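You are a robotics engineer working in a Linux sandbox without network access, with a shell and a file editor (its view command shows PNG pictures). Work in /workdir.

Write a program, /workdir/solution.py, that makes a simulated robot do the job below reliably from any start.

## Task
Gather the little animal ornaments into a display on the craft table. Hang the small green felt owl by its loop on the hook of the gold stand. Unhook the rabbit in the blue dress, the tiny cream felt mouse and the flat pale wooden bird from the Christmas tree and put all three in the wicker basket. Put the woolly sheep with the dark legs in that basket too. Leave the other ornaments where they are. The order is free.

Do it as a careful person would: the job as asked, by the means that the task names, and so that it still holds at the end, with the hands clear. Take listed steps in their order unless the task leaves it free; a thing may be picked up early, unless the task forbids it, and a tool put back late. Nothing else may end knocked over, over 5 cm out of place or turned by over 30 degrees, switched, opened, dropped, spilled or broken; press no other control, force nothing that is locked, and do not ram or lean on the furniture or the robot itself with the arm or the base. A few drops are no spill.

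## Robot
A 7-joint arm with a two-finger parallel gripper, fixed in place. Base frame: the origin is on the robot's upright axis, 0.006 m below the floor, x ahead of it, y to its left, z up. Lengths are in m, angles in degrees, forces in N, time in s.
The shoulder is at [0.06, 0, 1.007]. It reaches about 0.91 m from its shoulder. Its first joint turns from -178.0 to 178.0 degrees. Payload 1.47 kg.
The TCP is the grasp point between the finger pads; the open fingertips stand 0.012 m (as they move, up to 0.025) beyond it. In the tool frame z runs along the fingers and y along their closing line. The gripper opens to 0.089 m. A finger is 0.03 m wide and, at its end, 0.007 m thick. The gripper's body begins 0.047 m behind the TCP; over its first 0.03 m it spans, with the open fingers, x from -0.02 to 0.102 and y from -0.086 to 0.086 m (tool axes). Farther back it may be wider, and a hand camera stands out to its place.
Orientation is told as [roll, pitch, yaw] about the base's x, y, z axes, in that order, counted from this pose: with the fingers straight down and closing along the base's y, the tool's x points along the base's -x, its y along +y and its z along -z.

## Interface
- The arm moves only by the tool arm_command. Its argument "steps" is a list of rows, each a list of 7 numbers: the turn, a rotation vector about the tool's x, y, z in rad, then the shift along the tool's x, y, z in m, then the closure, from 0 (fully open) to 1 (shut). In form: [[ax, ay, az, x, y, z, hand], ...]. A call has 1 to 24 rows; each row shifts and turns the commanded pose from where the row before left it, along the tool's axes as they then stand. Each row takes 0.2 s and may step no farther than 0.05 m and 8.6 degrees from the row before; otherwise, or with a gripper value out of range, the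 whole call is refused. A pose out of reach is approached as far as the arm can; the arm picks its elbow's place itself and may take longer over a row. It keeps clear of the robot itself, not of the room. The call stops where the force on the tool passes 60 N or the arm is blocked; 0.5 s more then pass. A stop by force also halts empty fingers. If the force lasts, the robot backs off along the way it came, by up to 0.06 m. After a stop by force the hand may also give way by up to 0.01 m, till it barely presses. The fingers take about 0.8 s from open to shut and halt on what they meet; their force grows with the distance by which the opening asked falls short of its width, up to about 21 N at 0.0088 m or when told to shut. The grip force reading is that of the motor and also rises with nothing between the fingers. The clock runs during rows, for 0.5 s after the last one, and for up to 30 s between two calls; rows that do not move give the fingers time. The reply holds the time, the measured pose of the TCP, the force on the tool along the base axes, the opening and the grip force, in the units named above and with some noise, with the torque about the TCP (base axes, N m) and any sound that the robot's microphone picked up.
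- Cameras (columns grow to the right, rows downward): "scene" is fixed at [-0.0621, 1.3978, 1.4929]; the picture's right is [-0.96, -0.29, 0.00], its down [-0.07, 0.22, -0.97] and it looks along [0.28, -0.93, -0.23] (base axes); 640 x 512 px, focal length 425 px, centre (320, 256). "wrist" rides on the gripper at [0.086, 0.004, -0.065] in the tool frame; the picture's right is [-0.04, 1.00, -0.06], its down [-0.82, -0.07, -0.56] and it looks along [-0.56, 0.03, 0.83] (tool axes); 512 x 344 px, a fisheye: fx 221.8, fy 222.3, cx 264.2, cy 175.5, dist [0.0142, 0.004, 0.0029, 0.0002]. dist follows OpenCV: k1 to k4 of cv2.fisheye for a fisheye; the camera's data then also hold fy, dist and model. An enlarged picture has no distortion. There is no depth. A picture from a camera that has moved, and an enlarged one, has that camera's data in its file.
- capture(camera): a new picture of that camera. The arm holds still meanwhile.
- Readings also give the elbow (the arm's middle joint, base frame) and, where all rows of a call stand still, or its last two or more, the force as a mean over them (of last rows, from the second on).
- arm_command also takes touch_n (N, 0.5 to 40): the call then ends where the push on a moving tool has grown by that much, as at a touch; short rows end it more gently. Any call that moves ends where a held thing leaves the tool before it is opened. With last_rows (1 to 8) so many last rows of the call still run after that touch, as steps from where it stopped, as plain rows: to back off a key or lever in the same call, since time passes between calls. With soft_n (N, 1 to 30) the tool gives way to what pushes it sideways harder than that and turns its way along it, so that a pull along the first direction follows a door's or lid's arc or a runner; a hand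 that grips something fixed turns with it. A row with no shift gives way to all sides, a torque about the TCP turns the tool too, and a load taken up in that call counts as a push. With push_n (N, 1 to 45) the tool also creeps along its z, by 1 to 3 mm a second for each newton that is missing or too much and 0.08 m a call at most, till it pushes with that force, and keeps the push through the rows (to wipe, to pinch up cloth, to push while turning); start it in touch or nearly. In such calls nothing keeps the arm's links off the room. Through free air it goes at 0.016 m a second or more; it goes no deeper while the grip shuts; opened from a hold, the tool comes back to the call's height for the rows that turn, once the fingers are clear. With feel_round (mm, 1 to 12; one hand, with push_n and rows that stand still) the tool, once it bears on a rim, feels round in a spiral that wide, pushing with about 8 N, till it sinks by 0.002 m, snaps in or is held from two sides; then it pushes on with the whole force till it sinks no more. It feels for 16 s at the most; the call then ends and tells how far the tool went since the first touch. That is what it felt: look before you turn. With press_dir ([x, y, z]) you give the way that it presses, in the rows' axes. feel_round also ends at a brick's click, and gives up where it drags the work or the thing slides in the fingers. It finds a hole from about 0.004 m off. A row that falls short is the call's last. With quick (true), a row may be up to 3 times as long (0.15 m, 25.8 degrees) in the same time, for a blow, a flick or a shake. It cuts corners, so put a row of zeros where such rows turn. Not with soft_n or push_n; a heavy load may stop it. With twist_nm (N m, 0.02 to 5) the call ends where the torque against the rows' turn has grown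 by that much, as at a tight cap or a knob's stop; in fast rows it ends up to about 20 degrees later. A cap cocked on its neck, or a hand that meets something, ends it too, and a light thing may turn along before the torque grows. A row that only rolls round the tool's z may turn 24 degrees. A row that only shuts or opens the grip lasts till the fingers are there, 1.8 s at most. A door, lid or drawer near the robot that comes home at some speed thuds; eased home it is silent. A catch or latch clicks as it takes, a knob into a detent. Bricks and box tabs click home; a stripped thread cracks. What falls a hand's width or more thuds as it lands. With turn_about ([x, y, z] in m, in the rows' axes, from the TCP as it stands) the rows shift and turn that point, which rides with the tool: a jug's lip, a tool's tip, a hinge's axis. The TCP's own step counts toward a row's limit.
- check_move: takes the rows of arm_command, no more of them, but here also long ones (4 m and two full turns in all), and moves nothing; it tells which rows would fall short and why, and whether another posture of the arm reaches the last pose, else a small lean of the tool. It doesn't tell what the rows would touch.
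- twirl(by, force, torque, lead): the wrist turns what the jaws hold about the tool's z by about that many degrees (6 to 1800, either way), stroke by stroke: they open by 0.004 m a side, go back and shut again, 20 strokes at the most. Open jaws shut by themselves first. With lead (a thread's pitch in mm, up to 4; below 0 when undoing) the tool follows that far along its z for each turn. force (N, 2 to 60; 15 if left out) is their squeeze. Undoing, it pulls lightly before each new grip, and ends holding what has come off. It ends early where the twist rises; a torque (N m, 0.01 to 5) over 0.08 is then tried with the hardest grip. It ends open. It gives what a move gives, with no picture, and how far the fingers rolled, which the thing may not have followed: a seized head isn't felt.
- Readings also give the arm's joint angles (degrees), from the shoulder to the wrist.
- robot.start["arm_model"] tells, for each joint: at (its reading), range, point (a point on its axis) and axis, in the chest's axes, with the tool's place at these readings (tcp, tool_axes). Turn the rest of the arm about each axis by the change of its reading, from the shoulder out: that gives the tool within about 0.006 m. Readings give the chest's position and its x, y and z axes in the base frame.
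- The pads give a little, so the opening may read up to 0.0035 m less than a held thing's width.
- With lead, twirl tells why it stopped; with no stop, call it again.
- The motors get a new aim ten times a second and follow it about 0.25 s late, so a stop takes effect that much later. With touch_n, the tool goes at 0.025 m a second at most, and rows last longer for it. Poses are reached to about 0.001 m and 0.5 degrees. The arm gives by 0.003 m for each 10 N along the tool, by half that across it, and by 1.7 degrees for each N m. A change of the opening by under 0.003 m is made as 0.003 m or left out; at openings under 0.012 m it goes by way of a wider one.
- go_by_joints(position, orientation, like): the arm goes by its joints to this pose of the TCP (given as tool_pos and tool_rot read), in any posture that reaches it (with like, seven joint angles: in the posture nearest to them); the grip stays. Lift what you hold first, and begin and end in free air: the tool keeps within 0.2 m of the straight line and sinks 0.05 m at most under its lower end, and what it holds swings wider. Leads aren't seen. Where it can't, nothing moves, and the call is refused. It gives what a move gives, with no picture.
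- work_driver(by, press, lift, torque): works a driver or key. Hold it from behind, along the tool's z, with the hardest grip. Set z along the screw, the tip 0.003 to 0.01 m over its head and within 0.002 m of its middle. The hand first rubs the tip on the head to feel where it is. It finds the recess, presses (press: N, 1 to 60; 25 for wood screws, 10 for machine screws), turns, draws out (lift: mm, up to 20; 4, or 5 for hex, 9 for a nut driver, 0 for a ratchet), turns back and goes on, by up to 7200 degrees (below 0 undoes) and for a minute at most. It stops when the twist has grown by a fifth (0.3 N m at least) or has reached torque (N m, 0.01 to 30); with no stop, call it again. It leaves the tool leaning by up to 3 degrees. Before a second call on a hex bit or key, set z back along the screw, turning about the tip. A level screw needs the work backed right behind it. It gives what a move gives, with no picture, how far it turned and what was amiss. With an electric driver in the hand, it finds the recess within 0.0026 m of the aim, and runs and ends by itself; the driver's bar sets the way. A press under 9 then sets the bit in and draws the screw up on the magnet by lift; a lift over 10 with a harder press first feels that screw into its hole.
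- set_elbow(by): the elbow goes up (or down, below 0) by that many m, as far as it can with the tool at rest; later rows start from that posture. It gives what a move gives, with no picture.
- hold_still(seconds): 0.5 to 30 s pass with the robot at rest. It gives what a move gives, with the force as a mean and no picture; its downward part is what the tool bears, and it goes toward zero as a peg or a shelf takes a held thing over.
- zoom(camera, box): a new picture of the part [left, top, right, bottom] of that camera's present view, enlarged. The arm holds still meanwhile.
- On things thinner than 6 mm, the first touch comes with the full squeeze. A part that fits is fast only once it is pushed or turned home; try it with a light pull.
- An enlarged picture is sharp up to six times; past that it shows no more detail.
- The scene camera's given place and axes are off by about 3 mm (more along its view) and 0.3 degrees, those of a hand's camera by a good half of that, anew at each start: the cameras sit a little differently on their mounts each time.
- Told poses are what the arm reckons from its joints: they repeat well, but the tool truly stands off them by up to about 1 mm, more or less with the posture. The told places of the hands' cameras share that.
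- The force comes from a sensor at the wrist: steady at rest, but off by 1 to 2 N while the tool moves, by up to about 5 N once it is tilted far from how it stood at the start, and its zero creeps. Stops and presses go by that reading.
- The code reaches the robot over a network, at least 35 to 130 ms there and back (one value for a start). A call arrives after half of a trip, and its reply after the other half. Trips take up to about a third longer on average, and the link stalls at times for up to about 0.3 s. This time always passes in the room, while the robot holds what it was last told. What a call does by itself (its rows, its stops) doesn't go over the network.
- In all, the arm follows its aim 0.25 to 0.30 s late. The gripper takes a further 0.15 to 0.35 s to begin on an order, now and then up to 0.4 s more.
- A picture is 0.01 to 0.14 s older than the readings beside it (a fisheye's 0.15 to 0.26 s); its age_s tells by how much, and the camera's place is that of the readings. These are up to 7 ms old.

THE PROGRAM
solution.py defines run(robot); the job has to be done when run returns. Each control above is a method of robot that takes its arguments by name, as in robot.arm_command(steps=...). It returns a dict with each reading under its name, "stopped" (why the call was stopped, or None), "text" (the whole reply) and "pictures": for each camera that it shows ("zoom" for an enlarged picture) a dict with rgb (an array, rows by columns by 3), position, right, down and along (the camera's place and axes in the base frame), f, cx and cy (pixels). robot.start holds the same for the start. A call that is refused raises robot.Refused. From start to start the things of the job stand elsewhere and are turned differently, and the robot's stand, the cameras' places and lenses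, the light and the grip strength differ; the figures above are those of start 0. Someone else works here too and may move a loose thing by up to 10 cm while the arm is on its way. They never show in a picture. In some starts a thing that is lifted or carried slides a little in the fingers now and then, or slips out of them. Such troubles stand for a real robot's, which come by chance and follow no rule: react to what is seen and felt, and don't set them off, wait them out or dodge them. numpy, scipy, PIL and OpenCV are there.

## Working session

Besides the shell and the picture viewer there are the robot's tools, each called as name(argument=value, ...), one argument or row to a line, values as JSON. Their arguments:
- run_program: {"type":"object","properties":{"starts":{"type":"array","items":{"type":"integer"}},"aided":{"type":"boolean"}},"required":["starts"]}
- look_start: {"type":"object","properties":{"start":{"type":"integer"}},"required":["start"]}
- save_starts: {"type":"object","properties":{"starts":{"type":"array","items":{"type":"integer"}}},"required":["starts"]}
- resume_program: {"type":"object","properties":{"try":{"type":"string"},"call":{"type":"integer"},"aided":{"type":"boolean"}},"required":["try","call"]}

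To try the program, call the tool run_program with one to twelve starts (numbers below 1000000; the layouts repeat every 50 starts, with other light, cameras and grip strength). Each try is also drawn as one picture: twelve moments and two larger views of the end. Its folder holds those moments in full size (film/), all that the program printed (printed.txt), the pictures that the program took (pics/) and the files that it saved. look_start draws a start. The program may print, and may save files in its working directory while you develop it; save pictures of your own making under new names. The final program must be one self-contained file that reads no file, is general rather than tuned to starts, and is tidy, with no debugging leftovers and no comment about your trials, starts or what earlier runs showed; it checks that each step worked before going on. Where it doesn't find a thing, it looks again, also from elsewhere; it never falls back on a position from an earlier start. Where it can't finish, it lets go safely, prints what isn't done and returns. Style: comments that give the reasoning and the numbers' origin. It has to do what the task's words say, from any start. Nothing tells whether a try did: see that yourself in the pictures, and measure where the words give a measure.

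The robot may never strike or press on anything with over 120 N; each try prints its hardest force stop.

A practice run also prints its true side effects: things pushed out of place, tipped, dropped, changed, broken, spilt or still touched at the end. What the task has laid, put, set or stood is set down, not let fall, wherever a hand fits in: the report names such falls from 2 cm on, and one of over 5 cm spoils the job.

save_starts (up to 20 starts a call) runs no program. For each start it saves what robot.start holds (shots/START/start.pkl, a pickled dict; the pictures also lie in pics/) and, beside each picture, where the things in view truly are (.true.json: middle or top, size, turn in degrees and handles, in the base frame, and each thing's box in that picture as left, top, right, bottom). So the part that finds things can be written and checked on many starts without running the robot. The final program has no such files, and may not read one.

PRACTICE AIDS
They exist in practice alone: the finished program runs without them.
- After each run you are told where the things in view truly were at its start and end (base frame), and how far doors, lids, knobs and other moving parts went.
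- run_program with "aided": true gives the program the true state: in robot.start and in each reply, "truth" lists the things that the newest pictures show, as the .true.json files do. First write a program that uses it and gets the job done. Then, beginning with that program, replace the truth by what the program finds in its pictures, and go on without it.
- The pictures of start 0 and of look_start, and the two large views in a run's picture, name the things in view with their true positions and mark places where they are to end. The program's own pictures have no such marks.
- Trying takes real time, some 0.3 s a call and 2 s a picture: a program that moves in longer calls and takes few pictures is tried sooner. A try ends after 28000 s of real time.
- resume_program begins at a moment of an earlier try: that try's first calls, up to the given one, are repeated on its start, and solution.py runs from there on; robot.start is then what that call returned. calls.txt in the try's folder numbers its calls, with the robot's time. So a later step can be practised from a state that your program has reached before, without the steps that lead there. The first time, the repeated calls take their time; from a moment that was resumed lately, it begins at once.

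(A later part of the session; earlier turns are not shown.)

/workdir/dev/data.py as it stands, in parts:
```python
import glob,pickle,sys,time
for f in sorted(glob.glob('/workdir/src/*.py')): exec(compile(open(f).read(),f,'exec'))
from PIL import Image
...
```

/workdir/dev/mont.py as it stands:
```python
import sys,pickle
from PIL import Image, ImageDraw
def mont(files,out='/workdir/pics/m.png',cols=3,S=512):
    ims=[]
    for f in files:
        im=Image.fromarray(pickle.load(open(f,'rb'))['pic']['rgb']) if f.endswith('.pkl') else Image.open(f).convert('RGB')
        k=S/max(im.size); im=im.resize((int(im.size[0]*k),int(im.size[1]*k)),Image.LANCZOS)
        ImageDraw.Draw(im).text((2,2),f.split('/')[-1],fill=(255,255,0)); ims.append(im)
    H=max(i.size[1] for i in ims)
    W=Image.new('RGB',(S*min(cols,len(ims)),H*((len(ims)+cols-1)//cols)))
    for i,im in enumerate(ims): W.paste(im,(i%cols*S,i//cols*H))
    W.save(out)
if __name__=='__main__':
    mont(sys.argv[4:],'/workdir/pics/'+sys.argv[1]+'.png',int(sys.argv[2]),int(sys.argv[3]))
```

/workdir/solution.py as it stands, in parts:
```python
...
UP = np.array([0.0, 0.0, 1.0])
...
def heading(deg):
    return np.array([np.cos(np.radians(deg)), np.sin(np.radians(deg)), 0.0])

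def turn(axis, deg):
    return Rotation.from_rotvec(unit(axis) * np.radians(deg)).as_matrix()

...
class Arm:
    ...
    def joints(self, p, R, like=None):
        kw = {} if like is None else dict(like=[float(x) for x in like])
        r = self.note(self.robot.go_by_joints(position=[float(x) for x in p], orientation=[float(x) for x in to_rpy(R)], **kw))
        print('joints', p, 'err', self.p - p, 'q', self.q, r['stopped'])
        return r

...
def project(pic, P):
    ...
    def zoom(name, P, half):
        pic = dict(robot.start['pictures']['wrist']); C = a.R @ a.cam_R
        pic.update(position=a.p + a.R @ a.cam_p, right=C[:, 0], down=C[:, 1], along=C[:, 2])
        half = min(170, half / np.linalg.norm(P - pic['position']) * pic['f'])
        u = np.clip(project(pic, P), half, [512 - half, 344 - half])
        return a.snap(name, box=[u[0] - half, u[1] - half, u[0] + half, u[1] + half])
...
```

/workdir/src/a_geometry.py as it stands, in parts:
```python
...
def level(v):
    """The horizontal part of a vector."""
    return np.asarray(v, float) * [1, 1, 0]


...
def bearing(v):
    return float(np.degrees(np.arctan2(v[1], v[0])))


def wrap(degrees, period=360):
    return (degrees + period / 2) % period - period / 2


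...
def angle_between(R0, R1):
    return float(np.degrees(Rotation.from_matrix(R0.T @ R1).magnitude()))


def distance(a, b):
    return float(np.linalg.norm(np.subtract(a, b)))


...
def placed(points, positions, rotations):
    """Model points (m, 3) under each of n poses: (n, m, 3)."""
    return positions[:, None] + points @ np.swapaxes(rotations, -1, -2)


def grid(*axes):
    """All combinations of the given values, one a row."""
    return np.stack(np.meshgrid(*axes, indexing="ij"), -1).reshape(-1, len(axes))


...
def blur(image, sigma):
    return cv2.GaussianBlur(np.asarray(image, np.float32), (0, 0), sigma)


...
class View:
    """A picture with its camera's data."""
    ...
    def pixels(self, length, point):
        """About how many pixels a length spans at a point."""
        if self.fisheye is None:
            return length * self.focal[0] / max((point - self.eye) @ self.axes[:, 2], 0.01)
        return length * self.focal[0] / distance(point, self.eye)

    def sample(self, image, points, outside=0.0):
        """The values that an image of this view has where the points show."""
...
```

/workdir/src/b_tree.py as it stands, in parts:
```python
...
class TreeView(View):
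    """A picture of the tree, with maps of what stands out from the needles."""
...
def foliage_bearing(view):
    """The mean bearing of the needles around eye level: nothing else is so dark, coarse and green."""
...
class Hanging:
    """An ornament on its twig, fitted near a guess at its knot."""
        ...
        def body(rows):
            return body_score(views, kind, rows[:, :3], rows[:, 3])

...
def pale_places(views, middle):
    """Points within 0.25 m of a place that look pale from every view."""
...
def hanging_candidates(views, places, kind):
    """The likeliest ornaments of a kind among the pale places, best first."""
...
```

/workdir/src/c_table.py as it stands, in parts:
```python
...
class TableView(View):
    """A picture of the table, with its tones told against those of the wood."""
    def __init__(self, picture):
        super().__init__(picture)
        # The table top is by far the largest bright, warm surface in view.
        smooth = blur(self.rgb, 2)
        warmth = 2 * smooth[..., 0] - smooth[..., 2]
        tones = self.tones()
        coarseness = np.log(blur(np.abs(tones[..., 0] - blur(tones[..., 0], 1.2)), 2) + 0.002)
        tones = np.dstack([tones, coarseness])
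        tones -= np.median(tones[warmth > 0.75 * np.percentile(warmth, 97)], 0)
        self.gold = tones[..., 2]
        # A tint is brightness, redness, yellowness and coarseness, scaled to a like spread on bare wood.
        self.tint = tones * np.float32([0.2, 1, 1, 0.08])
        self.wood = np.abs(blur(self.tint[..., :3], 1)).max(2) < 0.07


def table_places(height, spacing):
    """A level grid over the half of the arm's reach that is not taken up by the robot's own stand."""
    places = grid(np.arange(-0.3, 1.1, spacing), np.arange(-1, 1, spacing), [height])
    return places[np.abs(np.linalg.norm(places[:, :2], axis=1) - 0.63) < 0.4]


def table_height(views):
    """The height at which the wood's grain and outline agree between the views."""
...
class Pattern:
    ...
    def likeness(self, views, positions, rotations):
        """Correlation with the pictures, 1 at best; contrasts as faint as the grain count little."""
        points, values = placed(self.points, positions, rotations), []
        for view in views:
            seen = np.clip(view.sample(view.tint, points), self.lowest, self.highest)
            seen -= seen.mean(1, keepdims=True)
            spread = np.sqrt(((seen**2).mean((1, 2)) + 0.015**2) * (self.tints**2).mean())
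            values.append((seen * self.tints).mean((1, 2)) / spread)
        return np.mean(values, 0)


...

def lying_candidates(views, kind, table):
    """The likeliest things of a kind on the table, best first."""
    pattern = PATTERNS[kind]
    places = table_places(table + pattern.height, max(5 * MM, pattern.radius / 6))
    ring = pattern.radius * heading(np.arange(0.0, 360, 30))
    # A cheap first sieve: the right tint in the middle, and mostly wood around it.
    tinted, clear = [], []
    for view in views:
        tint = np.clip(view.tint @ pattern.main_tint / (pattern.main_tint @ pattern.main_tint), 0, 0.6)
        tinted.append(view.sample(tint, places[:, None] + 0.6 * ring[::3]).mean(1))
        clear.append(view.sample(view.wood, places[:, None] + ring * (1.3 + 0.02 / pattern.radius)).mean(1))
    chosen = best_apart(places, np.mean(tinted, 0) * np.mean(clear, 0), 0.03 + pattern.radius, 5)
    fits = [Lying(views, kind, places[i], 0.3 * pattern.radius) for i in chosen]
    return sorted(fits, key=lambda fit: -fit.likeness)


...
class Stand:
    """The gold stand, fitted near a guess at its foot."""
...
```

View /workdir/pics/m.png

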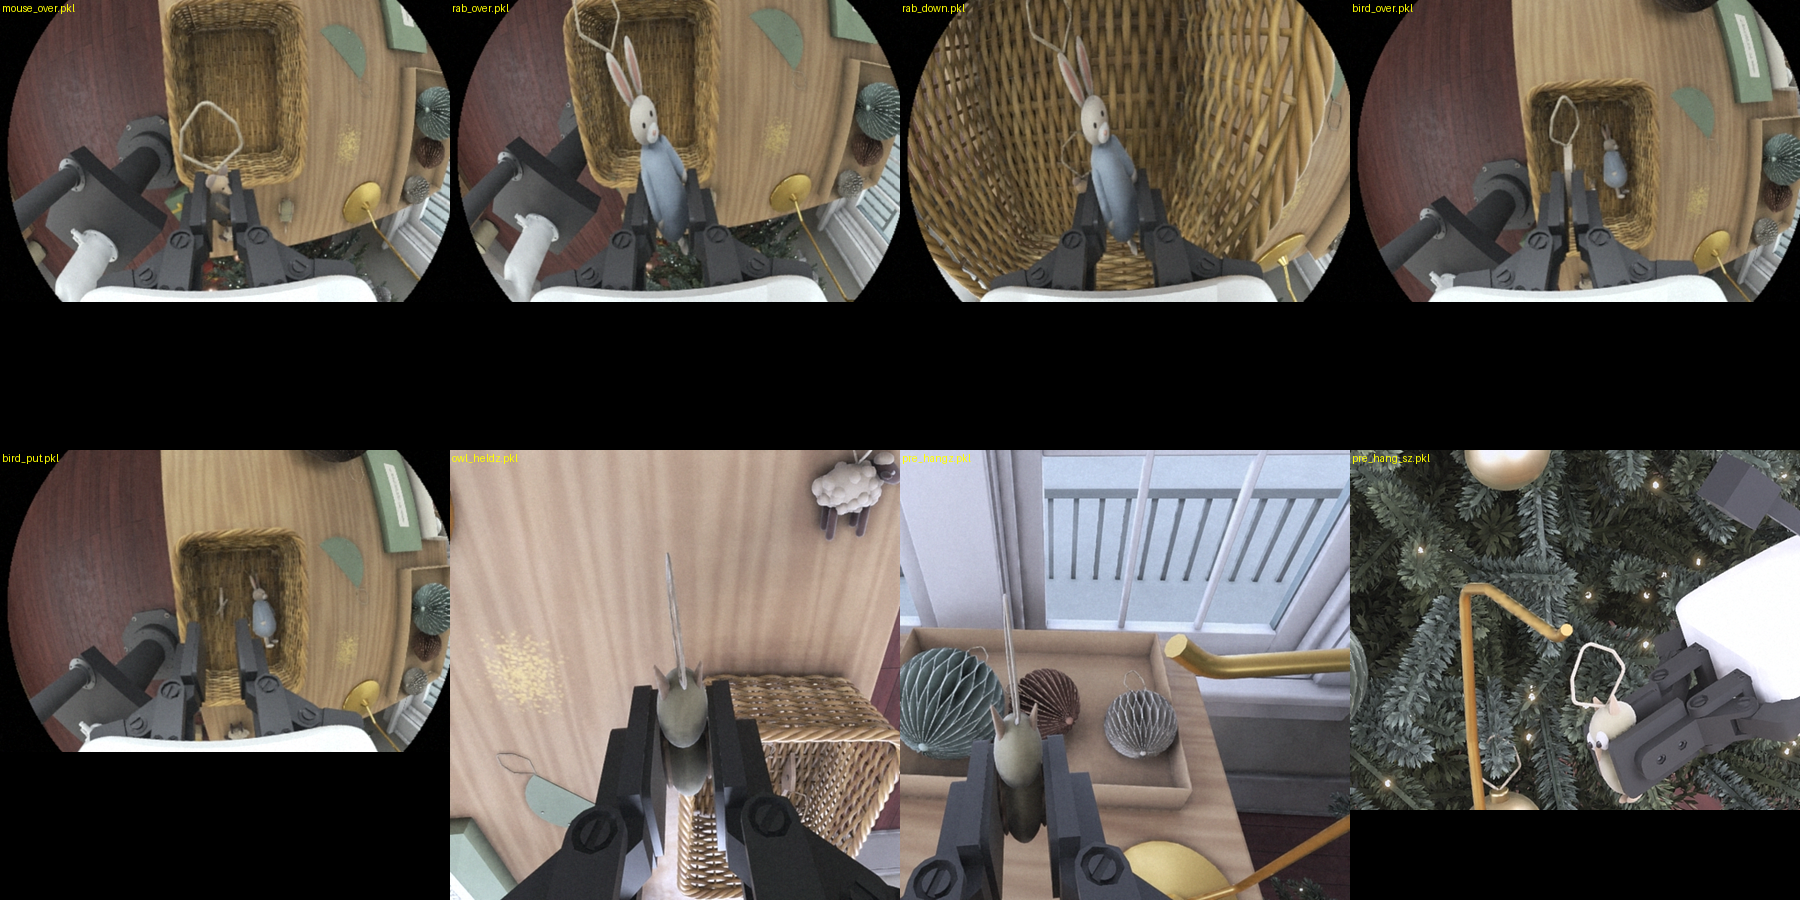

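```bash
cd /workdir; cat > src/e_arm.py <<'E'


# ----------------------------------------------------------------------------
# The arm
# ----------------------------------------------------------------------------

SHOULDER = np.array([0.06, 0, 0])  # the first joint's upright axis
FINGERS_DOWN = np.diag([-1.0, 1, -1])  # the pose from which the robot counts roll, pitch and yaw
WIDEST = 0.089
TOUCH = 3.0  # N; the force reading is off by up to 2 N while the tool moves


class Trouble(Exception):
    """A step did not work; the text tells what was seen or felt."""


def polar(degrees, radius, height):
    return SHOULDER + radius * heading(degrees) + height * UP


def azimuth(point):
    return bearing(point - SHOULDER)


def aim(yaw, pitch):
    """Tool axes for fingers that point along a bearing, pitched down, with the camera on top."""
    return turn(UP, yaw) @ turn(Y, pitch) @ np.column_stack([UP, -Y, X])


def fingertips(gap):
    """How far the fingertips stand beyond the TCP: they swing on 55 mm links."""
    return np.sqrt(0.055**2 - (gap / 2 - 0.009)**2) - 0.030


class Arm:
    """Checked moves and aimed pictures."""

    def __init__(self, robot):
        self.robot, self.closure = robot, 0.0
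        self.note(robot.start)
        self.lenses = {name: robot.capture(camera=name)["pictures"][name] for name in ("wrist", "scene")}
        wrist = View(self.lenses["wrist"])
        self.camera = self.axes.T @ (wrist.eye - self.position)
        self.camera_axes = self.axes.T @ wrist.axes

    def note(self, reply):
        self.position = np.array(reply["tool_pos"])
        self.axes = Rotation.from_euler("xyz", reply["tool_rot"], degrees=True).as_matrix() @ FINGERS_DOWN
        self.gap, self.joints = reply["finger_gap"], np.array(reply["joint angles"])
        return reply

    def follow(self, path, axes, step, touch):
        """Go along path(0..1) while turning to the axes. False if a touch ended the move."""
        spin = Rotation.from_matrix(self.axes.T @ axes).as_rotvec()
        longest = max(distance(path(t), path(t + 0.05)) for t in np.arange(0, 0.99, 0.05)) / 0.05
        count = int(np.ceil(max(longest / step, angle_between(self.axes, axes) / 8, 1)))
        rows = []
        for i in range(count):
            now = self.axes @ Rotation.from_rotvec(spin * i / count).as_matrix()
            shift = now.T @ (path((i + 1) / count) - path(i / count))
            rows.append([*(spin / count).tolist(), *shift.tolist(), self.closure])
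        options = {"touch_n": touch} if touch else {}
        for first in range(0, count, 24):
            stopped = self.note(self.robot.arm_command(steps=rows[first:first + 24], **options))["stopped"]
            if stopped and touch and "as much as was asked" in stopped:
                return False
            if stopped:
                raise Trouble(stopped)
        # A pose out of reach does not count as a stop.
        if distance(self.position, path(1)) > 6 * MM or angle_between(self.axes, axes) > 3:
            raise Trouble("the arm fell short of a pose")
        return True

    def move(self, position, axes=None, step=0.04, touch=None):
        """Go in a straight line."""
        start = self.position
        return self.follow(lambda t: start + t * (position - start), self.axes if axes is None else axes,
                           step, touch)

    def feel(self, position, axes=None):
        """Go slowly in a straight line; False if the tool touched something on the way."""
        return self.move(position, axes, step=5 * MM, touch=TOUCH)

    def swing(self, position, axes):
        """Go on an arc about the shoulder, which keeps the wrist away from the robot's body."""
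        start, end = (np.array([azimuth(p), distance(level(p), SHOULDER), p[2]])
                      for p in (self.position, position))
        self.follow(lambda t: polar(*(start + t * (end - start))), axes, 0.04, None)

    def grip(self, gap):
        self.closure = float(np.clip(1 - gap / WIDEST, 0, 1))
        self.note(self.robot.arm_command(steps=[[0] * 6 + [self.closure]] * 3))

    def straighten(self):
        """Bring the elbow up over the shoulder with the tool at rest; long moves let it drift aside."""
        angles = Rotation.from_matrix(self.axes @ FINGERS_DOWN).as_euler("xyz", degrees=True)
        self.note(self.robot.go_by_joints(position=self.position.tolist(), orientation=angles.tolist(),
                                          like=[azimuth(self.position), -5, 0, 85, 0, 100, 0]))

    def place_camera(self, eye, axes):
        self.swing(eye - axes @ self.camera, axes)

    def picture(self, box=None, camera="wrist"):
        if box is None:
            return self.robot.capture(camera=camera)["pictures"][camera]
        return self.robot.zoom(camera=camera, box=[int(edge) for edge in box])["pictures"]["zoom"]

    def close_up(self, point, radius, camera="wrist"):
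        """An enlarged picture of what lies within a radius of a point."""
        lens = View(self.lenses[camera])
        if camera == "wrist":
            lens.eye, lens.axes = self.position + self.axes @ self.camera, self.axes @ self.camera_axes
        half = min(lens.pixels(radius, point), lens.size.min() / 2 - 1)
        middle = np.clip(lens.project(point), half, lens.size - half)
        return self.picture([*(middle - half), *(middle + half)], camera)
E
cat > src/f_job.py <<'E'


# ----------------------------------------------------------------------------
# Room in the basket
# ----------------------------------------------------------------------------

BASKET_FLOOR, BASKET_RIM = 6 * MM, 0.10  # over the table

# Each held thing as balls (place along the tool's x, radius) in mm; the last one is its loop.
HELD = {
    "mouse": [(0, 10), (20, 7), (42, 15)],
    "bird": [(-5, 22), (31, 16)],
    "rabbit": [(-35, 10), (-5, 21), (20, 17), (50, 12), (70, 9), (100, 16)],
    "sheep": [(-22, 15), (0, 22), (32, 15)],
}


def basket_clearance(points):
    """How far points (in the basket's frame) are from its sloping wall, taken a few percent small."""
    halves = [0.095, 0.060] + np.clip(points[..., 2:] / BASKET_RIM, 0, 1) * [0.022, 0.020]
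    corner = 0.025
    beyond = np.abs(points[..., :2]) - halves + corner
    inside = corner - np.linalg.norm(beyond.clip(0), axis=-1) - beyond.max(-1).clip(None, 0)
    return np.maximum(inside, points[..., 2] - BASKET_RIM)


def hand_outline(gap):
    """Corners of the fingers, knuckles, body and camera in the tool's frame."""
    knuckles = 0.055 + 0.35 * gap
    return np.vstack([grid([-0.015, 0.015], [-gap / 2 - 0.01, gap / 2 + 0.01], [0.025]),
                      grid([-0.02, 0.02], [-knuckles, knuckles], [-0.03, -0.055, -0.077]),
                      grid([-0.04, 0.04], [-0.06, 0.06], [-0.07]),
                      grid([0.05, 0.075, 0.102], [-0.035, 0.035], [-0.047, -0.077])])


def free_spot(basket, table, taken, kind, gap):
    """The tool pose that lays a thing on the basket's floor, clear of the wall and of what is taken."""
    rows = grid(np.arange(-0.07, 0.071, 0.01), np.arange(-0.04, 0.041, 0.01), [0, 90, 180, 270], [0, 12])
    # The wrist rolls freely for a good quarter turn to either side.
    rows = rows[np.abs(wrap(basket.yaw + rows[:, 2] - azimuth(basket.middle))) <= 100]
    axes = aim(rows[:, 2], 90 - rows[:, 3])
    places = rows[:, :3] * [1, 1, 0] + (BASKET_FLOOR + fingertips(gap)) * UP
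    offsets, radii = MM * np.array(HELD[kind]).T
    balls = placed(np.outer(offsets, X) + [0, 0, 0.008], places, axes)
    hand = placed(hand_outline(gap), places, axes)
    room = np.minimum(basket_clearance(hand).min(1), (basket_clearance(balls) - radii).min(1) + 4 * MM)
    covered = np.linalg.norm(balls[:, :, None, :2] - taken[:, :2], axis=-1) < radii[:, None] + 8 * MM
    # Room for the hand comes first. Small things go outward, to leave the middle to the long rabbit.
    merit = (np.minimum(room, 0.012) / MM - 0.15 * covered.any(1).sum(1) - 0.05 * rows[:, 3]
             + np.abs(balls[:, :-1, :2].mean(1)) @ [10, 40])
    best, R = np.argmax(merit), turn(UP, basket.yaw)
    return level(basket.middle) + table * UP + R @ places[best], R @ axes[best]


def taken_floor(view, basket, table):
    """The points of the basket's floor (in its frame) where something less yellow than wicker lies."""
    points = grid(np.arange(-0.1, 0.101, 5 * MM), np.arange(-0.065, 0.066, 5 * MM), [BASKET_FLOOR + 0.012])
    gold = view.sample(blur(view.gold, 1.5),
                       level(basket.middle) + table * UP + points @ turn(UP, basket.yaw).T)
    return points[gold < 0.2 * np.median(gold)]


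# ----------------------------------------------------------------------------
# The job
# ----------------------------------------------------------------------------

# Free air between the robot and the work: over the stand's top, and short of the tree's twigs.
TABLE_HUB = polar(40, 0.42, 1.22)
GATE = polar(30, 0.36, 1.5)
TREE_RADIUS = 0.31

# Where the pads take each hanging ornament (under its knot), and how far they open for it.
TREE_GRIPS = {"mouse": (25 * MM, 0.045), "bird": (14 * MM, 0.055), "rabbit": (83 * MM, 0.075)}


class Job:
    def __init__(self, robot):
        self.arm = Arm(robot)
        self.table = None  # its height
        self.table_views, self.tree_views = [], []

    # Getting about

    def unwind(self):
        """From the start pose to the hub, rolling the wrist toward the middle of its range."""
        arm = self.arm
        way = -np.sign(arm.joints[6])
        arm.move(arm.position + 0.3 * (TABLE_HUB - arm.position), arm.axes @ turn(UP, 20 * way))
        arm.move(TABLE_HUB, arm.axes @ turn(UP, 90 * way))

    def to_table(self):
        arm = self.arm
        if azimuth(arm.position) < 25 and arm.position[2] > 1.3:
            arm.swing(polar(azimuth(arm.position), TREE_RADIUS, 1.5), aim(azimuth(arm.position), 0))
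            arm.swing(GATE, aim(azimuth(GATE), 10))
        arm.swing(TABLE_HUB, aim(azimuth(TABLE_HUB), 90))
        arm.straighten()

    def to_tree(self, degrees):
        self.to_table()
        self.arm.swing(GATE, aim(azimuth(GATE), 10))
        self.arm.swing(polar(degrees, TREE_RADIUS, 1.52), aim(degrees, 0))

    # Finding things on the table

    def survey_table(self):
        self.to_table()
        self.table_views = []
        for degrees, radius, height in ((15, 0.36, 1.2), (40, 0.50, 1.25), (60, 0.38, 1.15), (80, 0.48, 1.25)):
            self.arm.swing(polar(degrees, radius, height), aim(degrees, 55))
            self.table_views.append(TableView(self.arm.picture()))
        self.table = self.table or table_height(self.table_views)

    def find(self, kind, look):
        """What look(place) makes of the likeliest places of a thing, surveying the table anew if need be."""
        for again in (False, True):
            if again or not self.table_views:
                self.survey_table()
            for candidate in lying_candidates(self.table_views, kind, self.table)[:2]:
                found = look(candidate.middle)
                if found:
                    return found
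        raise Trouble(f"no {kind} was seen on the table")

    def look_down(self, kind, place):
        """An animal lying near a place, seen from two sides."""
        views = []
        for aside in (0.07, -0.04):
            self.arm.place_camera(place + 0.22 * UP + aside * heading(azimuth(place) + 90),
                                  aim(azimuth(place), 90))
            views.append(TableView(self.arm.close_up(place, 0.1)))
        best = lying_candidates(views, kind, self.table)[0]
        return best if best.likeness > 0.62 else None

    def look_at_basket(self, place):
        for _ in range(3):
            # From straight above, the outline is the rim. The hand leans aside, out of the way.
            self.arm.place_camera(level(place) + (self.table + 0.38) * UP,
                                  aim(azimuth(place), 70) @ turn(X, 30))
            view = TableView(self.arm.close_up(place, 0.2))
            basket = lying_candidates([view], "basket", self.table)[0]
            if distance(level(basket.middle), level(place)) < 0.03:
                return (basket, taken_floor(view, basket, self.table)) if basket.likeness > 0.45 else None
            if basket.likeness < 0.25:
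                return None
            place = basket.middle
        return None

    def look_at_stand(self, foot):
        views, out = [], azimuth(foot)
        top = level(foot) + (self.table + ROD[1, 2]) * UP
        for aside, up in ((-0.04, 0.15), (0.05, 0.22), (0.14, 0.15)):
            self.arm.place_camera(top - 0.2 * heading(out) + aside * heading(out + 90) + up * UP, aim(out, 45))
            views.append(TableView(self.arm.close_up(top, 0.13)))
        stand = Stand(views, level(foot) + self.table * UP)
        return stand if stand.score > 0.7 else None

    # Taking and laying down

    def pick_up(self, kind):
        arm = self.arm
        arm.closure = 0.0
        thing = self.find(kind, lambda place: self.look_down(kind, place))
        yaw = thing.yaw
        if abs(wrap(yaw - azimuth(thing.middle) + 80)) > 90:
            yaw += 180
            thing.origin = 2 * (thing.origin + 0.025 * heading(yaw)) - thing.origin if kind == "owl" else thing.origin
        place = thing.origin - 0.026 * heading(yaw) if kind == "owl" else thing.middle
        opening = {"owl": 0.055, "sheep": 0.078}[kind]
        floor = level(place) + (self.table + fingertips(opening)) * UP
        arm.closure = 1 - opening / WIDEST
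        arm.move(floor + 0.11 * UP, aim(yaw, 90))
        arm.close_up(place, 0.08)
        if arm.feel(floor - 0.025 * UP):
            raise Trouble("the fingers did not meet the table")
        self.table = arm.position[2] - fingertips(opening)
        arm.move(arm.position + (fingertips(0.02) - fingertips(opening) + 2 * MM) * UP)
        self.owl_in_hand = arm.axes.T @ (level(thing.origin) + (self.table + 0.015) * UP - arm.position)
        arm.grip(0)
        arm.move(arm.position + 0.04 * UP, step=0.01)
        arm.move(arm.position + 0.14 * UP)
        if arm.gap < 3 * MM:
            raise Trouble("the fingers shut on nothing")

    def lay_in_basket(self, kind):
        arm = self.arm
        basket, taken = self.find("basket", self.look_at_basket)
        opening = {"mouse": 0.028, "bird": 0.022, "rabbit": 0.052, "sheep": 0.062}[kind]
        place, axes = free_spot(basket, self.table, taken, kind, opening)
        arm.move(place + 0.18 * UP, axes)
        arm.move(place + 0.11 * UP)
        arm.feel(place - 0.004 * UP)
        print("laid", kind, arm.position - place)
        arm.picture()
        arm.grip(opening)
        arm.move(place + 0.05 * UP, step=0.01)
        arm.move(place + 0.18 * UP)
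        self.look_at_basket(basket.middle)

    # The tree

    def survey_tree(self):
        arm, degrees = self.arm, -30.0
        self.to_tree(degrees)
        for _ in range(3):
            seen = foliage_bearing(View(arm.picture()))
            if seen is None:
                raise Trouble("no tree was seen")
            degrees = seen
            arm.swing(polar(degrees, TREE_RADIUS, 1.52), aim(degrees, 0))
        self.tree_views = []
        for aside, height in ((0.0, 1.54), (-0.06, 1.48), (-0.12, 1.56), (-0.17, 1.5)):
            arm.swing(polar(degrees, 0.29, height) + aside * heading(degrees + 90), aim(degrees - 150 * aside - 8, 0))
            self.tree_views.append(TreeView(arm.picture([140, 0, 390, 250])))
        self.pale = pale_places(self.tree_views, polar(degrees - 5, 0.56, 1.52))

    def unhook(self, kind):
        arm = self.arm
        arm.closure = 0.0
        if not self.tree_views:
            self.survey_tree()
            guess = hanging_candidates(self.tree_views, self.pale, kind)[0]
        else:
            guess = hanging_candidates(self.tree_views, self.pale, kind)[0]
            self.to_tree(azimuth(guess.knot))
        out, views = azimuth(guess.knot), []
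        depth, opening = TREE_GRIPS[kind]
        for aside, up in ((0.04, 0.0), (-0.03, 0.06), (-0.1, 0.0)):
            arm.place_camera(guess.knot - 0.18 * heading(out) + aside * heading(out + 90) + up * UP,
                             aim(out - 120 * aside, 0))
            views.append(TreeView(arm.close_up(guess.knot + (0.005 - 0.6 * depth) * UP, 0.045 + 0.6 * depth)))
        thing = Hanging(views, kind, guess.knot, 8 * MM)
        yaw = out + (0.4 * wrap(thing.plate_yaw + 90 - out, 180) if kind == "bird" else 0)
        axes = aim(yaw, 0)
        place = thing.knot - depth * UP - 8 * MM * heading(yaw)
        arm.closure = 1 - opening / WIDEST
        arm.move(place - 0.09 * heading(yaw), axes)
        arm.picture()
        arm.feel(place)
        print("short", kind, arm.position - place)
        arm.picture()
        arm.grip(0)
        twig = heading(out + 180 + wrap(thing.loop_yaw - out, 180))
        arm.feel(arm.position + 0.012 * UP)
        arm.feel(arm.position + 0.05 * twig)
        arm.picture()
        arm.feel(arm.position - 0.05 * heading(yaw))
        if arm.gap < 2 * MM:
            raise Trouble("the fingers shut on nothing")
        self.to_table()

    def hang_owl(self):
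        arm = self.arm
        self.pick_up("owl")
        arm.swing(polar(azimuth(arm.position) + 10, 0.45, 1.15), aim(azimuth(arm.position) + 10, 75))
        stand = self.find("foot", self.look_at_stand)
        yaw = azimuth(stand.foot) + wrap(stand.yaw + 90 - azimuth(stand.foot), 180)
        axes = aim(yaw, 15)
        loop = axes @ (self.owl_in_hand + 0.017 * X)
        arm.move(stand.tip + 0.03 * stand.out - 0.1 * heading(yaw) - loop, axes)
        arm.close_up(stand.tip, 0.09, "scene")
        arm.close_up(stand.tip, 0.09)
        arm.move(stand.tip + 0.03 * stand.out - loop, step=0.02)
        arm.close_up(stand.tip, 0.09, "scene")
        arm.close_up(stand.tip, 0.06)
        arm.feel(stand.tip + 0.005 * stand.out - loop)
        arm.feel(stand.bend - loop)
        arm.feel(stand.bend - 0.02 * stand.out - loop)
        arm.close_up(stand.tip, 0.09, "scene")
        arm.close_up(stand.bend - 0.02 * stand.out, 0.06)
        arm.feel(arm.position - 0.009 * UP)
        arm.close_up(stand.tip, 0.09, "scene")
        arm.grip(0.055)
        arm.move(arm.position - 0.08 * axes[:, 2], step=0.01)
        arm.close_up(stand.tip, 0.09, "scene")
        arm.close_up(stand.bend - 0.02 * stand.out - 0.04 * UP, 0.09)
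        arm.move(arm.position - 0.05 * axes[:, 2] + 0.1 * UP)
        self.to_table()


def run(robot):
    job = Job(robot)
    job.unwind()
    job.pick_up("sheep")
    job.lay_in_basket("sheep")
    job.hang_owl()
    for kind in ("mouse", "bird", "rabbit"):
        job.unhook(kind)
        job.lay_in_basket(kind)
    job.to_table()
E
cat > dev/tail.py <<'E'


# ---- development only ----
import sys as _sys, pickle as _pickle, traceback as _tb
np.set_printoptions(precision=3, suppress=True, linewidth=200)
_T = {}
_NAMES = dict(owl='felt owl ornament', sheep='felt sheep ornament', basket='wicker basket', foot='ornament display stand', mouse='felt mouse ornament', rabbit='felt rabbit ornament', bird='wooden bird ornament')
class _Spy:
    def __init__(s, robot):
        s.r = robot; s.start = robot.start; s.Refused = robot.Refused; s.n = 0; s.see(robot.start)
    def see(s, r):
        t = r.get('truth')
        for x in (t['things'] if isinstance(t, dict) else t or []): _T[x['name']] = x
    def __getattr__(s, name):
        def call(**kw):
            s.n += 1
            st = [f for f in _tb.extract_stack() if f.name not in ('call', 'follow', 'move', 'feel', 'swing', 'grip', 'picture', 'close_up', 'place_camera', '<lambda>', '<dictcomp>', '<listcomp>')][-1]
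            r = getattr(s.r, name)(**kw); s.see(r)
            if name in ('capture', 'zoom'):
                pic = r['pictures']['zoom' if name == 'zoom' else kw['camera']]
                _pickle.dump(dict(pic=pic, truth=_T, p=r.get('tool_pos'), rot=r.get('tool_rot'), gap=r.get('finger_gap')), open(f"{s.n:03d}_{st.name}_{kw['camera'][0]}.pkl", 'wb'))
            else:
                extra = [l for l in r['text'].split('\n') if l.split(':')[0] not in ('t', 'tool_pos', 'tool_rot', 'ft_force', 'ft_torque', 'finger_gap', 'grip_force', 'joint angles', 'elbow', 'chest position', 'chest axes', 'mean force', "joints allow a turn about the tool's z of")]
                _log(s.n, f'{st.name}:{st.lineno}', 't%.0f' % r['t'], np.array(r['tool_pos']), np.array(r['joint angles']).round().astype(int), np.array(r['ft_force']).round(1), r['finger_gap'], *[e.replace('the force on the tool changed by as much as was asked', 'TOUCH') for e in extra])
            return r
        return call
def _log(*a): _print(*a, file=_LOG)
_print = print
def print(*a): _log('PRINT', *a); _print(*a)
def _watch(cls):
    init = cls.__init__
    def wrapped(self, *a, **k):
        init(self, *a, **k)
        if not any(f.name.endswith('_candidates') for f in _tb.extract_stack()): _show(self)
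    cls.__init__ = wrapped
def _show(f): _log('   FIT', type(f).__name__, *[f'{k}={round(float(v), 2) if isinstance(v, (float, np.floating)) else v}' for k, v in vars(f).items() if np.size(v) <= 3 and not isinstance(v, list)])
for _n in ('Hanging', 'Lying', 'Stand', 'Owl'):
    if _n in globals(): _watch(globals()[_n])
def _cands(fn):
    def wrapped_candidates(*a, **k):
        c = fn(*a, **k)
        for f in c[:2]: _show(f)
        return c
    return wrapped_candidates
lying_candidates = _cands(lying_candidates); hanging_candidates = _cands(hanging_candidates)
_run = run
def run(robot):
    global _LOG
    _LOG = open('log.txt', 'w', buffering=1)
    try: _run(_Spy(robot))
    except Exception: _log(_tb.format_exc()); _print(_tb.format_exc()[-300:])
E
cat > build.sh <<'E'
cd /workdir; cat src/*.py > solution.py; [ "$1" = final ] || cat dev/tail.py $2 >> solution.py; python3 -c "import solution"; wc -l solution.py
E
sh build.sh
```

```text
925 solution.py
```

run_program(
  starts=[50,14],
  aided=true,
)

```text
start 50: the program ran to its end; ended at 63 s after 36 calls; force stops 0; side effects: sheep is still touched; picture: runs/009_start50/film.png
truly, at the start (base frame, m): felt owl ornament middle [0.327, 0.456, 0.779], turned 54.0 degrees; display stand hook top [0.444, 0.634, 1.068], turned -121.0 degrees; wicker basket middle [0.071, 0.564, 0.814], turned 137.0 degrees; felt rabbit ornament middle [0.587, -0.119, 1.596], turned -39.0 degrees; felt mouse ornament middle [0.556, -0.043, 1.524], turned -39.0 degrees; felt sheep ornament middle [0.273, 0.346, 0.779], turned 56.0 degrees; large lace bow middle [0.443, -0.175, 1.133], turned -39.0 degrees; large ribbon bow middle [0.474, -0.251, 1.245], turned -39.0 degrees; teal paper honeycomb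 ball middle [0.662, 0.172, 1.309], turned -39.0 degrees; pink paper honeycomb drop middle [0.511, -0.239, 1.07], turned -39.0 degrees; knitted skate ornament middle [0.543, -0.292, 1.331], turned -39.0 degrees
truly, at the end (base frame, m): felt owl ornament middle [0.327, 0.456, 0.779], turned 54.0 degrees; display stand hook top [0.444, 0.634, 1.068], turned -121.0 degrees; wicker basket middle [0.071, 0.564, 0.814], turned 137.0 degrees; felt rabbit ornament middle [0.587, -0.119, 1.596], turned -39.0 degrees; felt mouse ornament middle [0.556, -0.043, 1.524], turned -39.0 degrees; felt sheep ornament middle [-0.212, 0.237, 1.054], turned -99.0 degrees
truly, parts that move: right table drawer slides from 0 (shut) to 320 (open) mm: 0 at the start, 0 to 0 on the way, 0 at the end; green fold-out ornament cover turns from 0 (shut) to 355 (open) degrees: -0 at the start, -0 to -0 on the way, -0 at the end
 self.follow(lambda t: polar(*(start + t * (end - start))), axes, 0.04, None)
    ~~~~~~~~~~~^^^^^^^^^^^^^^^^^^^^^^^^^^^^^^^^^^^^^^^^^^^^^^^^^^^^^^^^^^^^^^^^^
  File "solution.py", line 540, in follow
    raise Trouble("the arm fell short of a pose")
<run_path>.Trouble: the arm fell short of a pose

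start 14: the program ran to its end; ended at 24 s after 15 calls; force stops 0; side effects: none; picture: runs/009_start14/film.png
truly, at the start (base frame, m): felt owl ornament middle [0.571, 0.015, 0.766], turned -2.0 degrees; display stand hook top [0.803, 0.018, 1.055], turned 163.0 degrees; wooden bird ornament middle [0.267, -0.451, 1.384], turned -93.0 degrees; wicker basket middle [0.535, 0.295, 0.799], turned 103.0 degrees; felt rabbit ornament middle [0.261, -0.536, 1.582], turned -93.0 degrees; felt mouse ornament middle [0.304, -0.466, 1.51], turned -92.0 degrees; felt sheep ornament middle [0.449, -0.009, 0.765], turned 0.0 degrees
truly, at the end (base frame, m): felt owl ornament middle [0.571, 0.015, 0.766], turned -2.0 degrees; display stand hook top [0.803, 0.018, 1.055], turned 163.0 degrees; wooden bird ornament middle [0.267, -0.451, 1.384], turned -93.0 degrees; wicker basket middle [0.535, 0.295, 0.799], turned 103.0 degrees; felt rabbit ornament middle [0.261, -0.536, 1.582], turned -93.0 degrees; felt mouse ornament middle [0.304, -0.466, 1.51], turned -92.0 degrees; felt sheep ornament middle [0.449, -0.009, 0.765], turned 0.0 degrees; large brown fold-out paper ornament middle [0.755, 0.549, 0.799], turned 162.0 degrees; small green fold-out paper ornament middle [0.737, 0.397, 0.753], turned 163.0 degrees; green fold-out ornament cover middle [0.759, 0.406, 0.755], turned to -0.0 degrees (shut 0.0, open 355.0); bauble box lid middle [0.918, 0.469, 0.763], turned -87.0 degrees
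truly, parts that move: green fold-out ornament cover turns from 0 (shut) to 355 (open) degrees: -0 at the start, -0 to -0 on the way, -0 at the end; right table drawer slides from 0 (shut) to 320 (open) mm: 0 at the start, 0 to 0 on the way, 0 at the end
 self.follow(lambda t: polar(*(start + t * (end - start))), axes, 0.04, None)
    ~~~~~~~~~~~^^^^^^^^^^^^^^^^^^^^^^^^^^^^^^^^^^^^^^^^^^^^^^^^^^^^^^^^^^^^^^^^^
  File "solution.py", line 540, in follow
    raise Trouble("the arm fell short of a pose")
<run_path>.Trouble: the arm fell short of a pose
```

```bash
cd /workdir; cat runs/009_start50/log.txt | grep -v '^  [ F]*[ile~s]' ; head -30 runs/009_start14/log.txt | tail -22; wc -l src/*
```

```text
3 unwind:672 t1 [0.341 0.115 1.228] [  48  -26  -16   96   -7  109 -129] [0.1 0.3 0. ] 0.089
4 unwind:673 t4 [0.382 0.27  1.22 ] [ 39  -4   1  78   0 105 -30] [ 0.   0.1 -0.1] 0.089
5 to_table:680 t6 [0.381 0.27  1.22 ] [ 38  -4   2  79   0 105   0] [ 0.  -0.1  0. ] 0.089
6 straighten:566 t6 [0.381 0.27  1.22 ] [ 38  -4   2  79   0 105   0] [ 0.  -0.1 -0.2] 0.089
7 survey_table:694 t8 [0.407 0.093 1.2  ] [ 28 -47  -7 131 -10  62   8] [ 0.   0.4 -0.1] 0.089
9 survey_table:694 t10 [0.444 0.322 1.252] [ 41 -17  -1 102   0  60   0] [ 0.2 -0.2 -0.2] 0.089
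11 survey_table:694 t12 [0.249 0.329 1.149] [ 54 -46   5 139   6  52  -5] [ 0.   0.2 -0.3] 0.089
13 survey_table:694 t14 [0.145 0.473 1.251] [ 62 -22  13 105   8  62  -5] [ 0.4 -0.1 -0.2] 0.089
   FIT Lying kind=sheep likeness=0.63 middle=[0.268 0.36  0.78 ] yaw=326.29 origin=[0.28  0.347 0.78 ]
   FIT Lying kind=sheep likeness=0.5 middle=[0.313 0.47  0.781] yaw=57.7 origin=[0.325 0.483 0.781]
15 look_down:713 t22 [0.173 0.322 0.935] [ 57 -24  13 146   6  58   5] [0.2 0.2 0.1] 0.089
17 look_down:713 t23 [0.266 0.265 0.936] [ 49 -24   3 146   1  59  -9] [0.1 0.4 0. ] 0.089
   FIT Lying kind=sheep likeness=0.73 middle=[0.27  0.358 0.781] yaw=327.11 origin=[0.282 0.345 0.781]
   FIT Lying kind=sheep likeness=0.21 middle=[0.21  0.287 0.788] yaw=301.32 origin=[0.216 0.27  0.788]
19 pick_up:756 t27 [0.269 0.358 0.89 ] [ 39  -5  21 135   2  49  91] [ 0.  -0.2  0.1] 0.0781
21 pick_up:758 t32 [0.269 0.359 0.783] [ 39  10  20 140  -7  30  97] [0.1 0.9 1.3] 0.0781 stopped in row 24: TOUCH; the commanded pose now lies on the row's line, as far along as the tool got
22 pick_up:761 t33 [0.27  0.358 0.793] [ 39   8  20 140  -5  32  96] [ 0.  -0.1  0. ] 0.0781
23 pick_up:763 t36 [0.27  0.358 0.795] [ 39   8  20 140  -5  32  96] [-0.6 -1.3  3.6] 0.0339
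24 pick_up:764 t37 [0.269 0.359 0.834] [ 39   2  21 139  -1  39  94] [0.  0.3 0.1] 0.0301
25 pick_up:765 t39 [0.269 0.357 0.974] [ 38 -11  20 127   4  64  89] [ 0.3  0.2 -0.1] 0.0301
   FIT Lying kind=basket likeness=0.5 middle=[0.071 0.556 0.865] yaw=317.75 origin=[0.071 0.556 0.865]
   FIT Lying kind=basket likeness=0.46 middle=[0.075 0.556 0.862] yaw=310.82 origin=[0.075 0.556 0.862]
26 look_at_basket:722 t45 [0.044 0.5   1.063] [ 64  -8  14 117  40  63 -33] [0.3 0.  0. ] 0.0301
   FIT Lying kind=basket likeness=0.28 middle=[-0.316  0.607  0.855] yaw=408.22 origin=[-0.316  0.607  0.855]
   FIT Lying kind=basket likeness=0.24 middle=[-0.164  0.866  0.855] yaw=335.04 origin=[-0.164  0.866  0.855]
28 look_at_basket:722 t49 [-0.309  0.544  1.061] [ 93  26  29  80  21  62 -17] [-0.1 -0.3  0.1] 0.0301
   FIT Lying kind=basket likeness=0.32 middle=[-0.231  0.286  0.855] yaw=279.38 origin=[-0.231  0.286  0.855]
   FIT Lying kind=basket likeness=0.31 middle=[-0.236  0.297  0.855] yaw=106.18 origin=[-0.236  0.297  0.855]
30 look_at_basket:722 t53 [-0.208  0.228  1.064] [ -1  55 137 143  -8  58   5] [ 0.1 -0.1  0.2] 0.0301
   FIT Lying kind=basket likeness=0.21 middle=[-0.026 -1.003  0.855] yaw=275.71 origin=[-0.026 -1.003  0.855]
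   FIT Lying kind=basket likeness=0.18 middle=[-0.05  -0.788  0.855] yaw=273.9 origin=[-0.05  -0.788  0.855]
32 look_at_basket:722 t57 [0.045 0.5   1.063] [-11  42 108 119 -15  54   6] [0.  0.  0.2] 0.0301
   FIT Lying kind=basket likeness=0.28 middle=[-0.312  0.605  0.855] yaw=229.62 origin=[-0.312  0.605  0.855]
   FIT Lying kind=basket likeness=0.23 middle=[-0.162  0.86   0.855] yaw=155.55 origin=[-0.162  0.86   0.855]
34 look_at_basket:722 t60 [-0.304  0.544  1.063] [ 66  45  75  81 -17  61   4] [ 0.6 -0.3  0.1] 0.0301
   FIT Lying kind=basket likeness=0.34 middle=[-0.21   0.282  0.855] yaw=253.27 origin=[-0.21   0.282  0.855]
   FIT Lying kind=basket likeness=0.32 middle=[-0.23   0.287  0.855] yaw=278.64 origin=[-0.23   0.287  0.855]
36 look_at_basket:722 t63 [-0.197  0.234  1.065] [  1  60 135 143 -14  60  10] [ 0.3 -0.2  0.5] 0.0301 out of reach, approached as far as the arm can: row 10 (row 10: the arm would meet the robot's body; short by 0.015 m and 1.0 degrees)
Traceback (most recent call last):
<run_path>.Trouble: the arm fell short of a pose

   FIT Lying kind=sheep likeness=0.39 middle=[0.787 0.438 0.761] yaw=256.25 origin=[0.787 0.421 0.761]
   FIT Lying kind=sheep likeness=0.38 middle=[0.719 0.392 0.756] yaw=13.08 origin=[0.734 0.399 0.756]
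15 look_down:713 t24 [0.584 0.489 0.973] [ 44  63 -10  21  11  91   2] [-0.2 -0.1  0.6] 0.0888 out of reach, approached as far as the arm can: row 16 (row 16: the arm is stretched; short by 0.005 m and 0.0 degrees)
Traceback (most recent call last):
  File "solution.py", line 924, in run
    try: _run(_Spy(robot))
         ~~~~^^^^^^^^^^^^^
  File "solution.py", line 868, in run
    job.pick_up("sheep")
    ~~~~~~~~~~~^^^^^^^^^
  File "solution.py", line 747, in pick_up
    thing = self.find(kind, lambda place: self.look_down(kind, place))
  File "solution.py", line 704, in find
    found = look(candidate.middle)
  File "solution.py", line 747, in <lambda>
    thing = self.find(kind, lambda place: self.look_down(kind, place))
                                          ~~~~~~~~~~~~~~^^^^^^^^^^^^^
  File "solution.py", line 713, in look_down
    self.arm.place_camera(place + 0.22 * UP + aside * heading(azimuth(place) + 90),
    ~~~~~~~~~~~~~~~~~~~~~^^^^^^^^^^^^^^^^^^^^^^^^^^^^^^^^^^^^^^^^^^^^^^^^^^^^^^^^^^
```

```bash
cd /workdir; python3 dev/mont.py m 4 400 runs/009_start14/*survey*.pkl runs/009_start50/02[07]*.pkl runs/009_start50/0{08,14}*.pkl
```

```text
(no output)
```

View /workdir/pics/m.png

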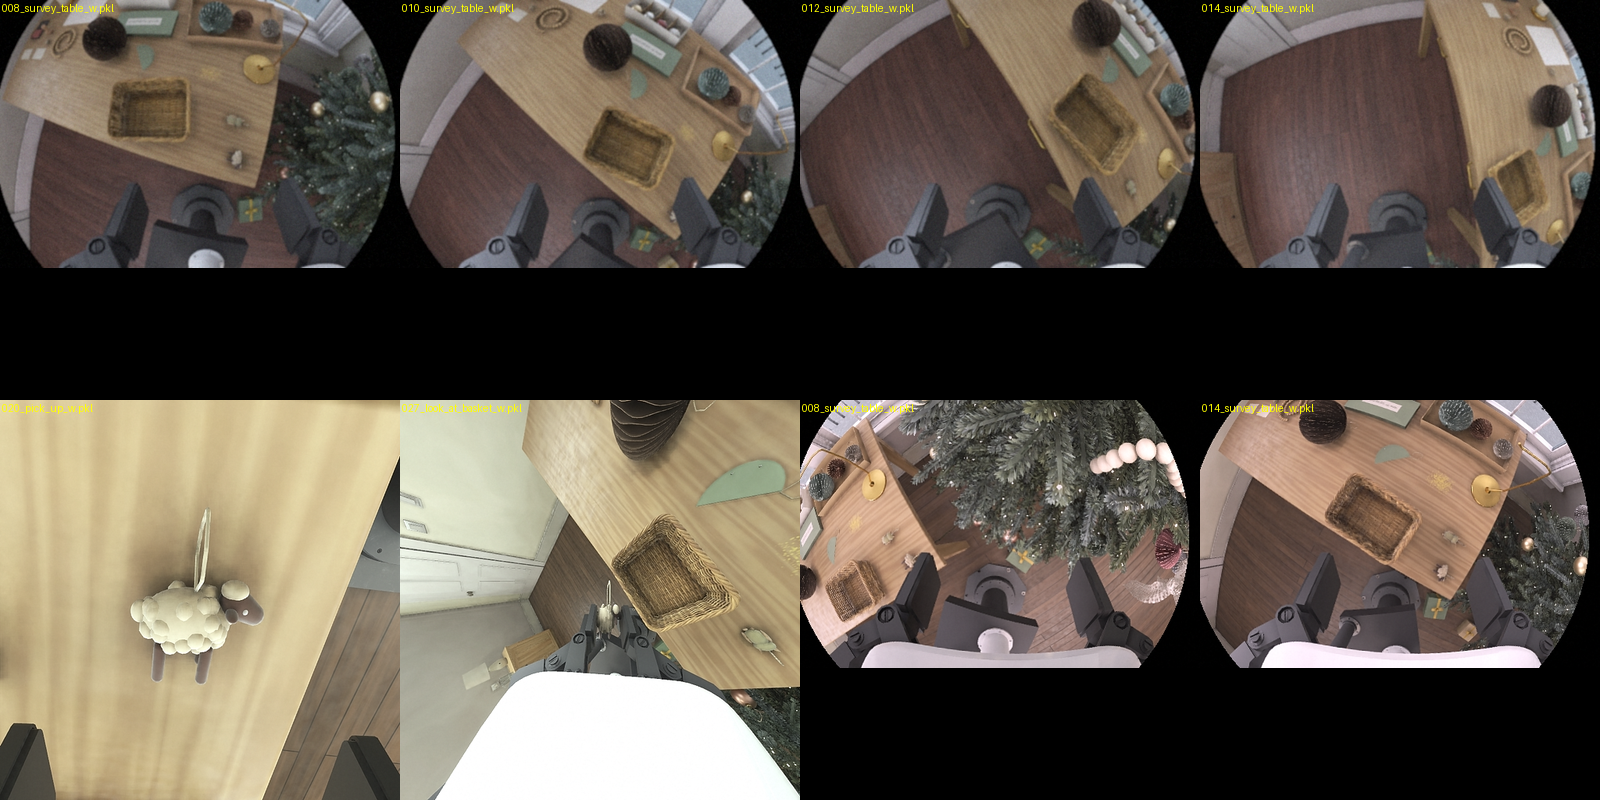

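```bash
cd /workdir; cat > dev/ed.py <<'E'
def sub(f,*pairs):
    p='/workdir/src/'+f+'.py';s=open(p).read()
    for a,b in zip(pairs[::2],pairs[1::2]):
        assert s.count(a)==1,(s.count(a),a)
        s=s.replace(a,b)
    open(p,'w').write(s)
E
cd dev; python3 - <<'E'
from ed import *
sub('c_table','''        # The table top is by far the largest bright, warm surface in view.
        smooth = blur(self.rgb, 2)
        warmth = 2 * smooth[..., 0] - smooth[..., 2]
''','''        # The table top is by far the largest bright, warm surface in view; the lowest rows show the hand.
        warmth = blur(self.rgb, 2) @ [1.3, 0, -1]
        warmth[-len(warmth) // 5:] = 0
''',
'''        return np.mean(values, 0)
''','''        # The two best views count: the hand or the basket may hide a thing from the others.
        return np.sort(values, 0)[-2:].mean(0)
''',
'''    """A level grid over the half of the arm's reach that is not taken up by the robot's own stand."""
    places = grid(np.arange(-0.3, 1.1, spacing), np.arange(-1, 1, spacing), [height])
    return places[np.abs(np.linalg.norm(places[:, :2], axis=1) - 0.63) < 0.4]
''','''    """A level grid over what the arm reaches ahead of it and to its sides."""
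    places = grid(np.arange(-0.25, 1.05, spacing), np.arange(-1, 1, spacing), [height])
    return places[np.abs(np.linalg.norm(places[:, :2], axis=1) - 0.66) < 0.39]
''',
'''def lying_candidates(views, kind, table):
    """The likeliest things of a kind on the table, best first."""
''','''def lying_candidates(views, kind, table, near=None):
    """The likeliest things of a kind on the table, or within a shove of a place on it; best first."""
''',
'''    ring = pattern''','''    if near is not None:
        places = places[np.linalg.norm(level(places - near), axis=1) < 0.14]
    ring = pattern''',
'''np.mean(tinted, 0) * np.mean(clear, 0), 0.03 + pattern.radius, 5)''','''np.sort(np.multiply(tinted, clear), 0)[-2:].mean(0), 0.03 + pattern.radius,
                        5 if near is None else 2)''')
sub('f_job','''        if azimuth(arm.position) < 25 and arm.position[2] > 1.3:''','''        if self.at_tree:''',
'''        arm.straighten()
''','''        self.at_tree = False
        arm.straighten()
''',
'''        self.arm.swing(GATE, aim(azimuth(GATE), 10))
''','''        self.arm.swing(GATE, aim(azimuth(GATE), 10))
        self.at_tree = True
''',
'''        self.table = None  # its height
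''','''        self.at_tree = False
        self.table = None  # its height
''',
'''        self.table_views = []
        for degrees, radius, height in ((15, 0.36, 1.2), (40, 0.50, 1.25), (60, 0.38, 1.15), (80, 0.48, 1.25)):
            self.arm.swing(polar(degrees, radius, height), aim(degrees, 55))
''','''        self.arm.swing(TABLE_HUB, aim(azimuth(TABLE_HUB), 60))
        view, places = TableView(self.arm.picture()), table_places(0.75, 0.01)
        bare = view.sample(blur(view.wood, 4), places) > 0.9
        if bare.sum() < 100:
            raise Trouble("no table was seen")
        # Start at the table's right end, beyond which the tree stands.
        end = np.percentile([azimuth(place) for place in places[bare]], 1)
        self.table_views = []
        for degrees, radius, height in ((40, 0.47, 1.25), (30, 0.35, 1.15), (15, 0.47, 1.25), (5, 0.35, 1.15)):
            self.arm.swing(polar(end + degrees, radius, height), aim(end + degrees, 60))
''',
'''        best = lying_candidates(views, kind, self.table)[0]''','''        best = lying_candidates(views, kind, self.table, place)[0]''',
'''            view = TableView(self.arm.close_up(place, 0.2))
            basket = lying_candidates([view], "basket", self.table)[0]''','''            view = TableView(self.arm.picture())
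            basket = lying_candidates([view], "basket", self.table, place)[0]''',
'''(self.table + 0.38) * UP,
                                  aim(azimuth(place), 70) @ turn(X, 30))''','''(self.table + 0.35) * UP,
                                  aim(azimuth(place), 75) @ turn(X, 30))''')
E
cd ..; sh build.sh
```

```text
939 solution.py
```

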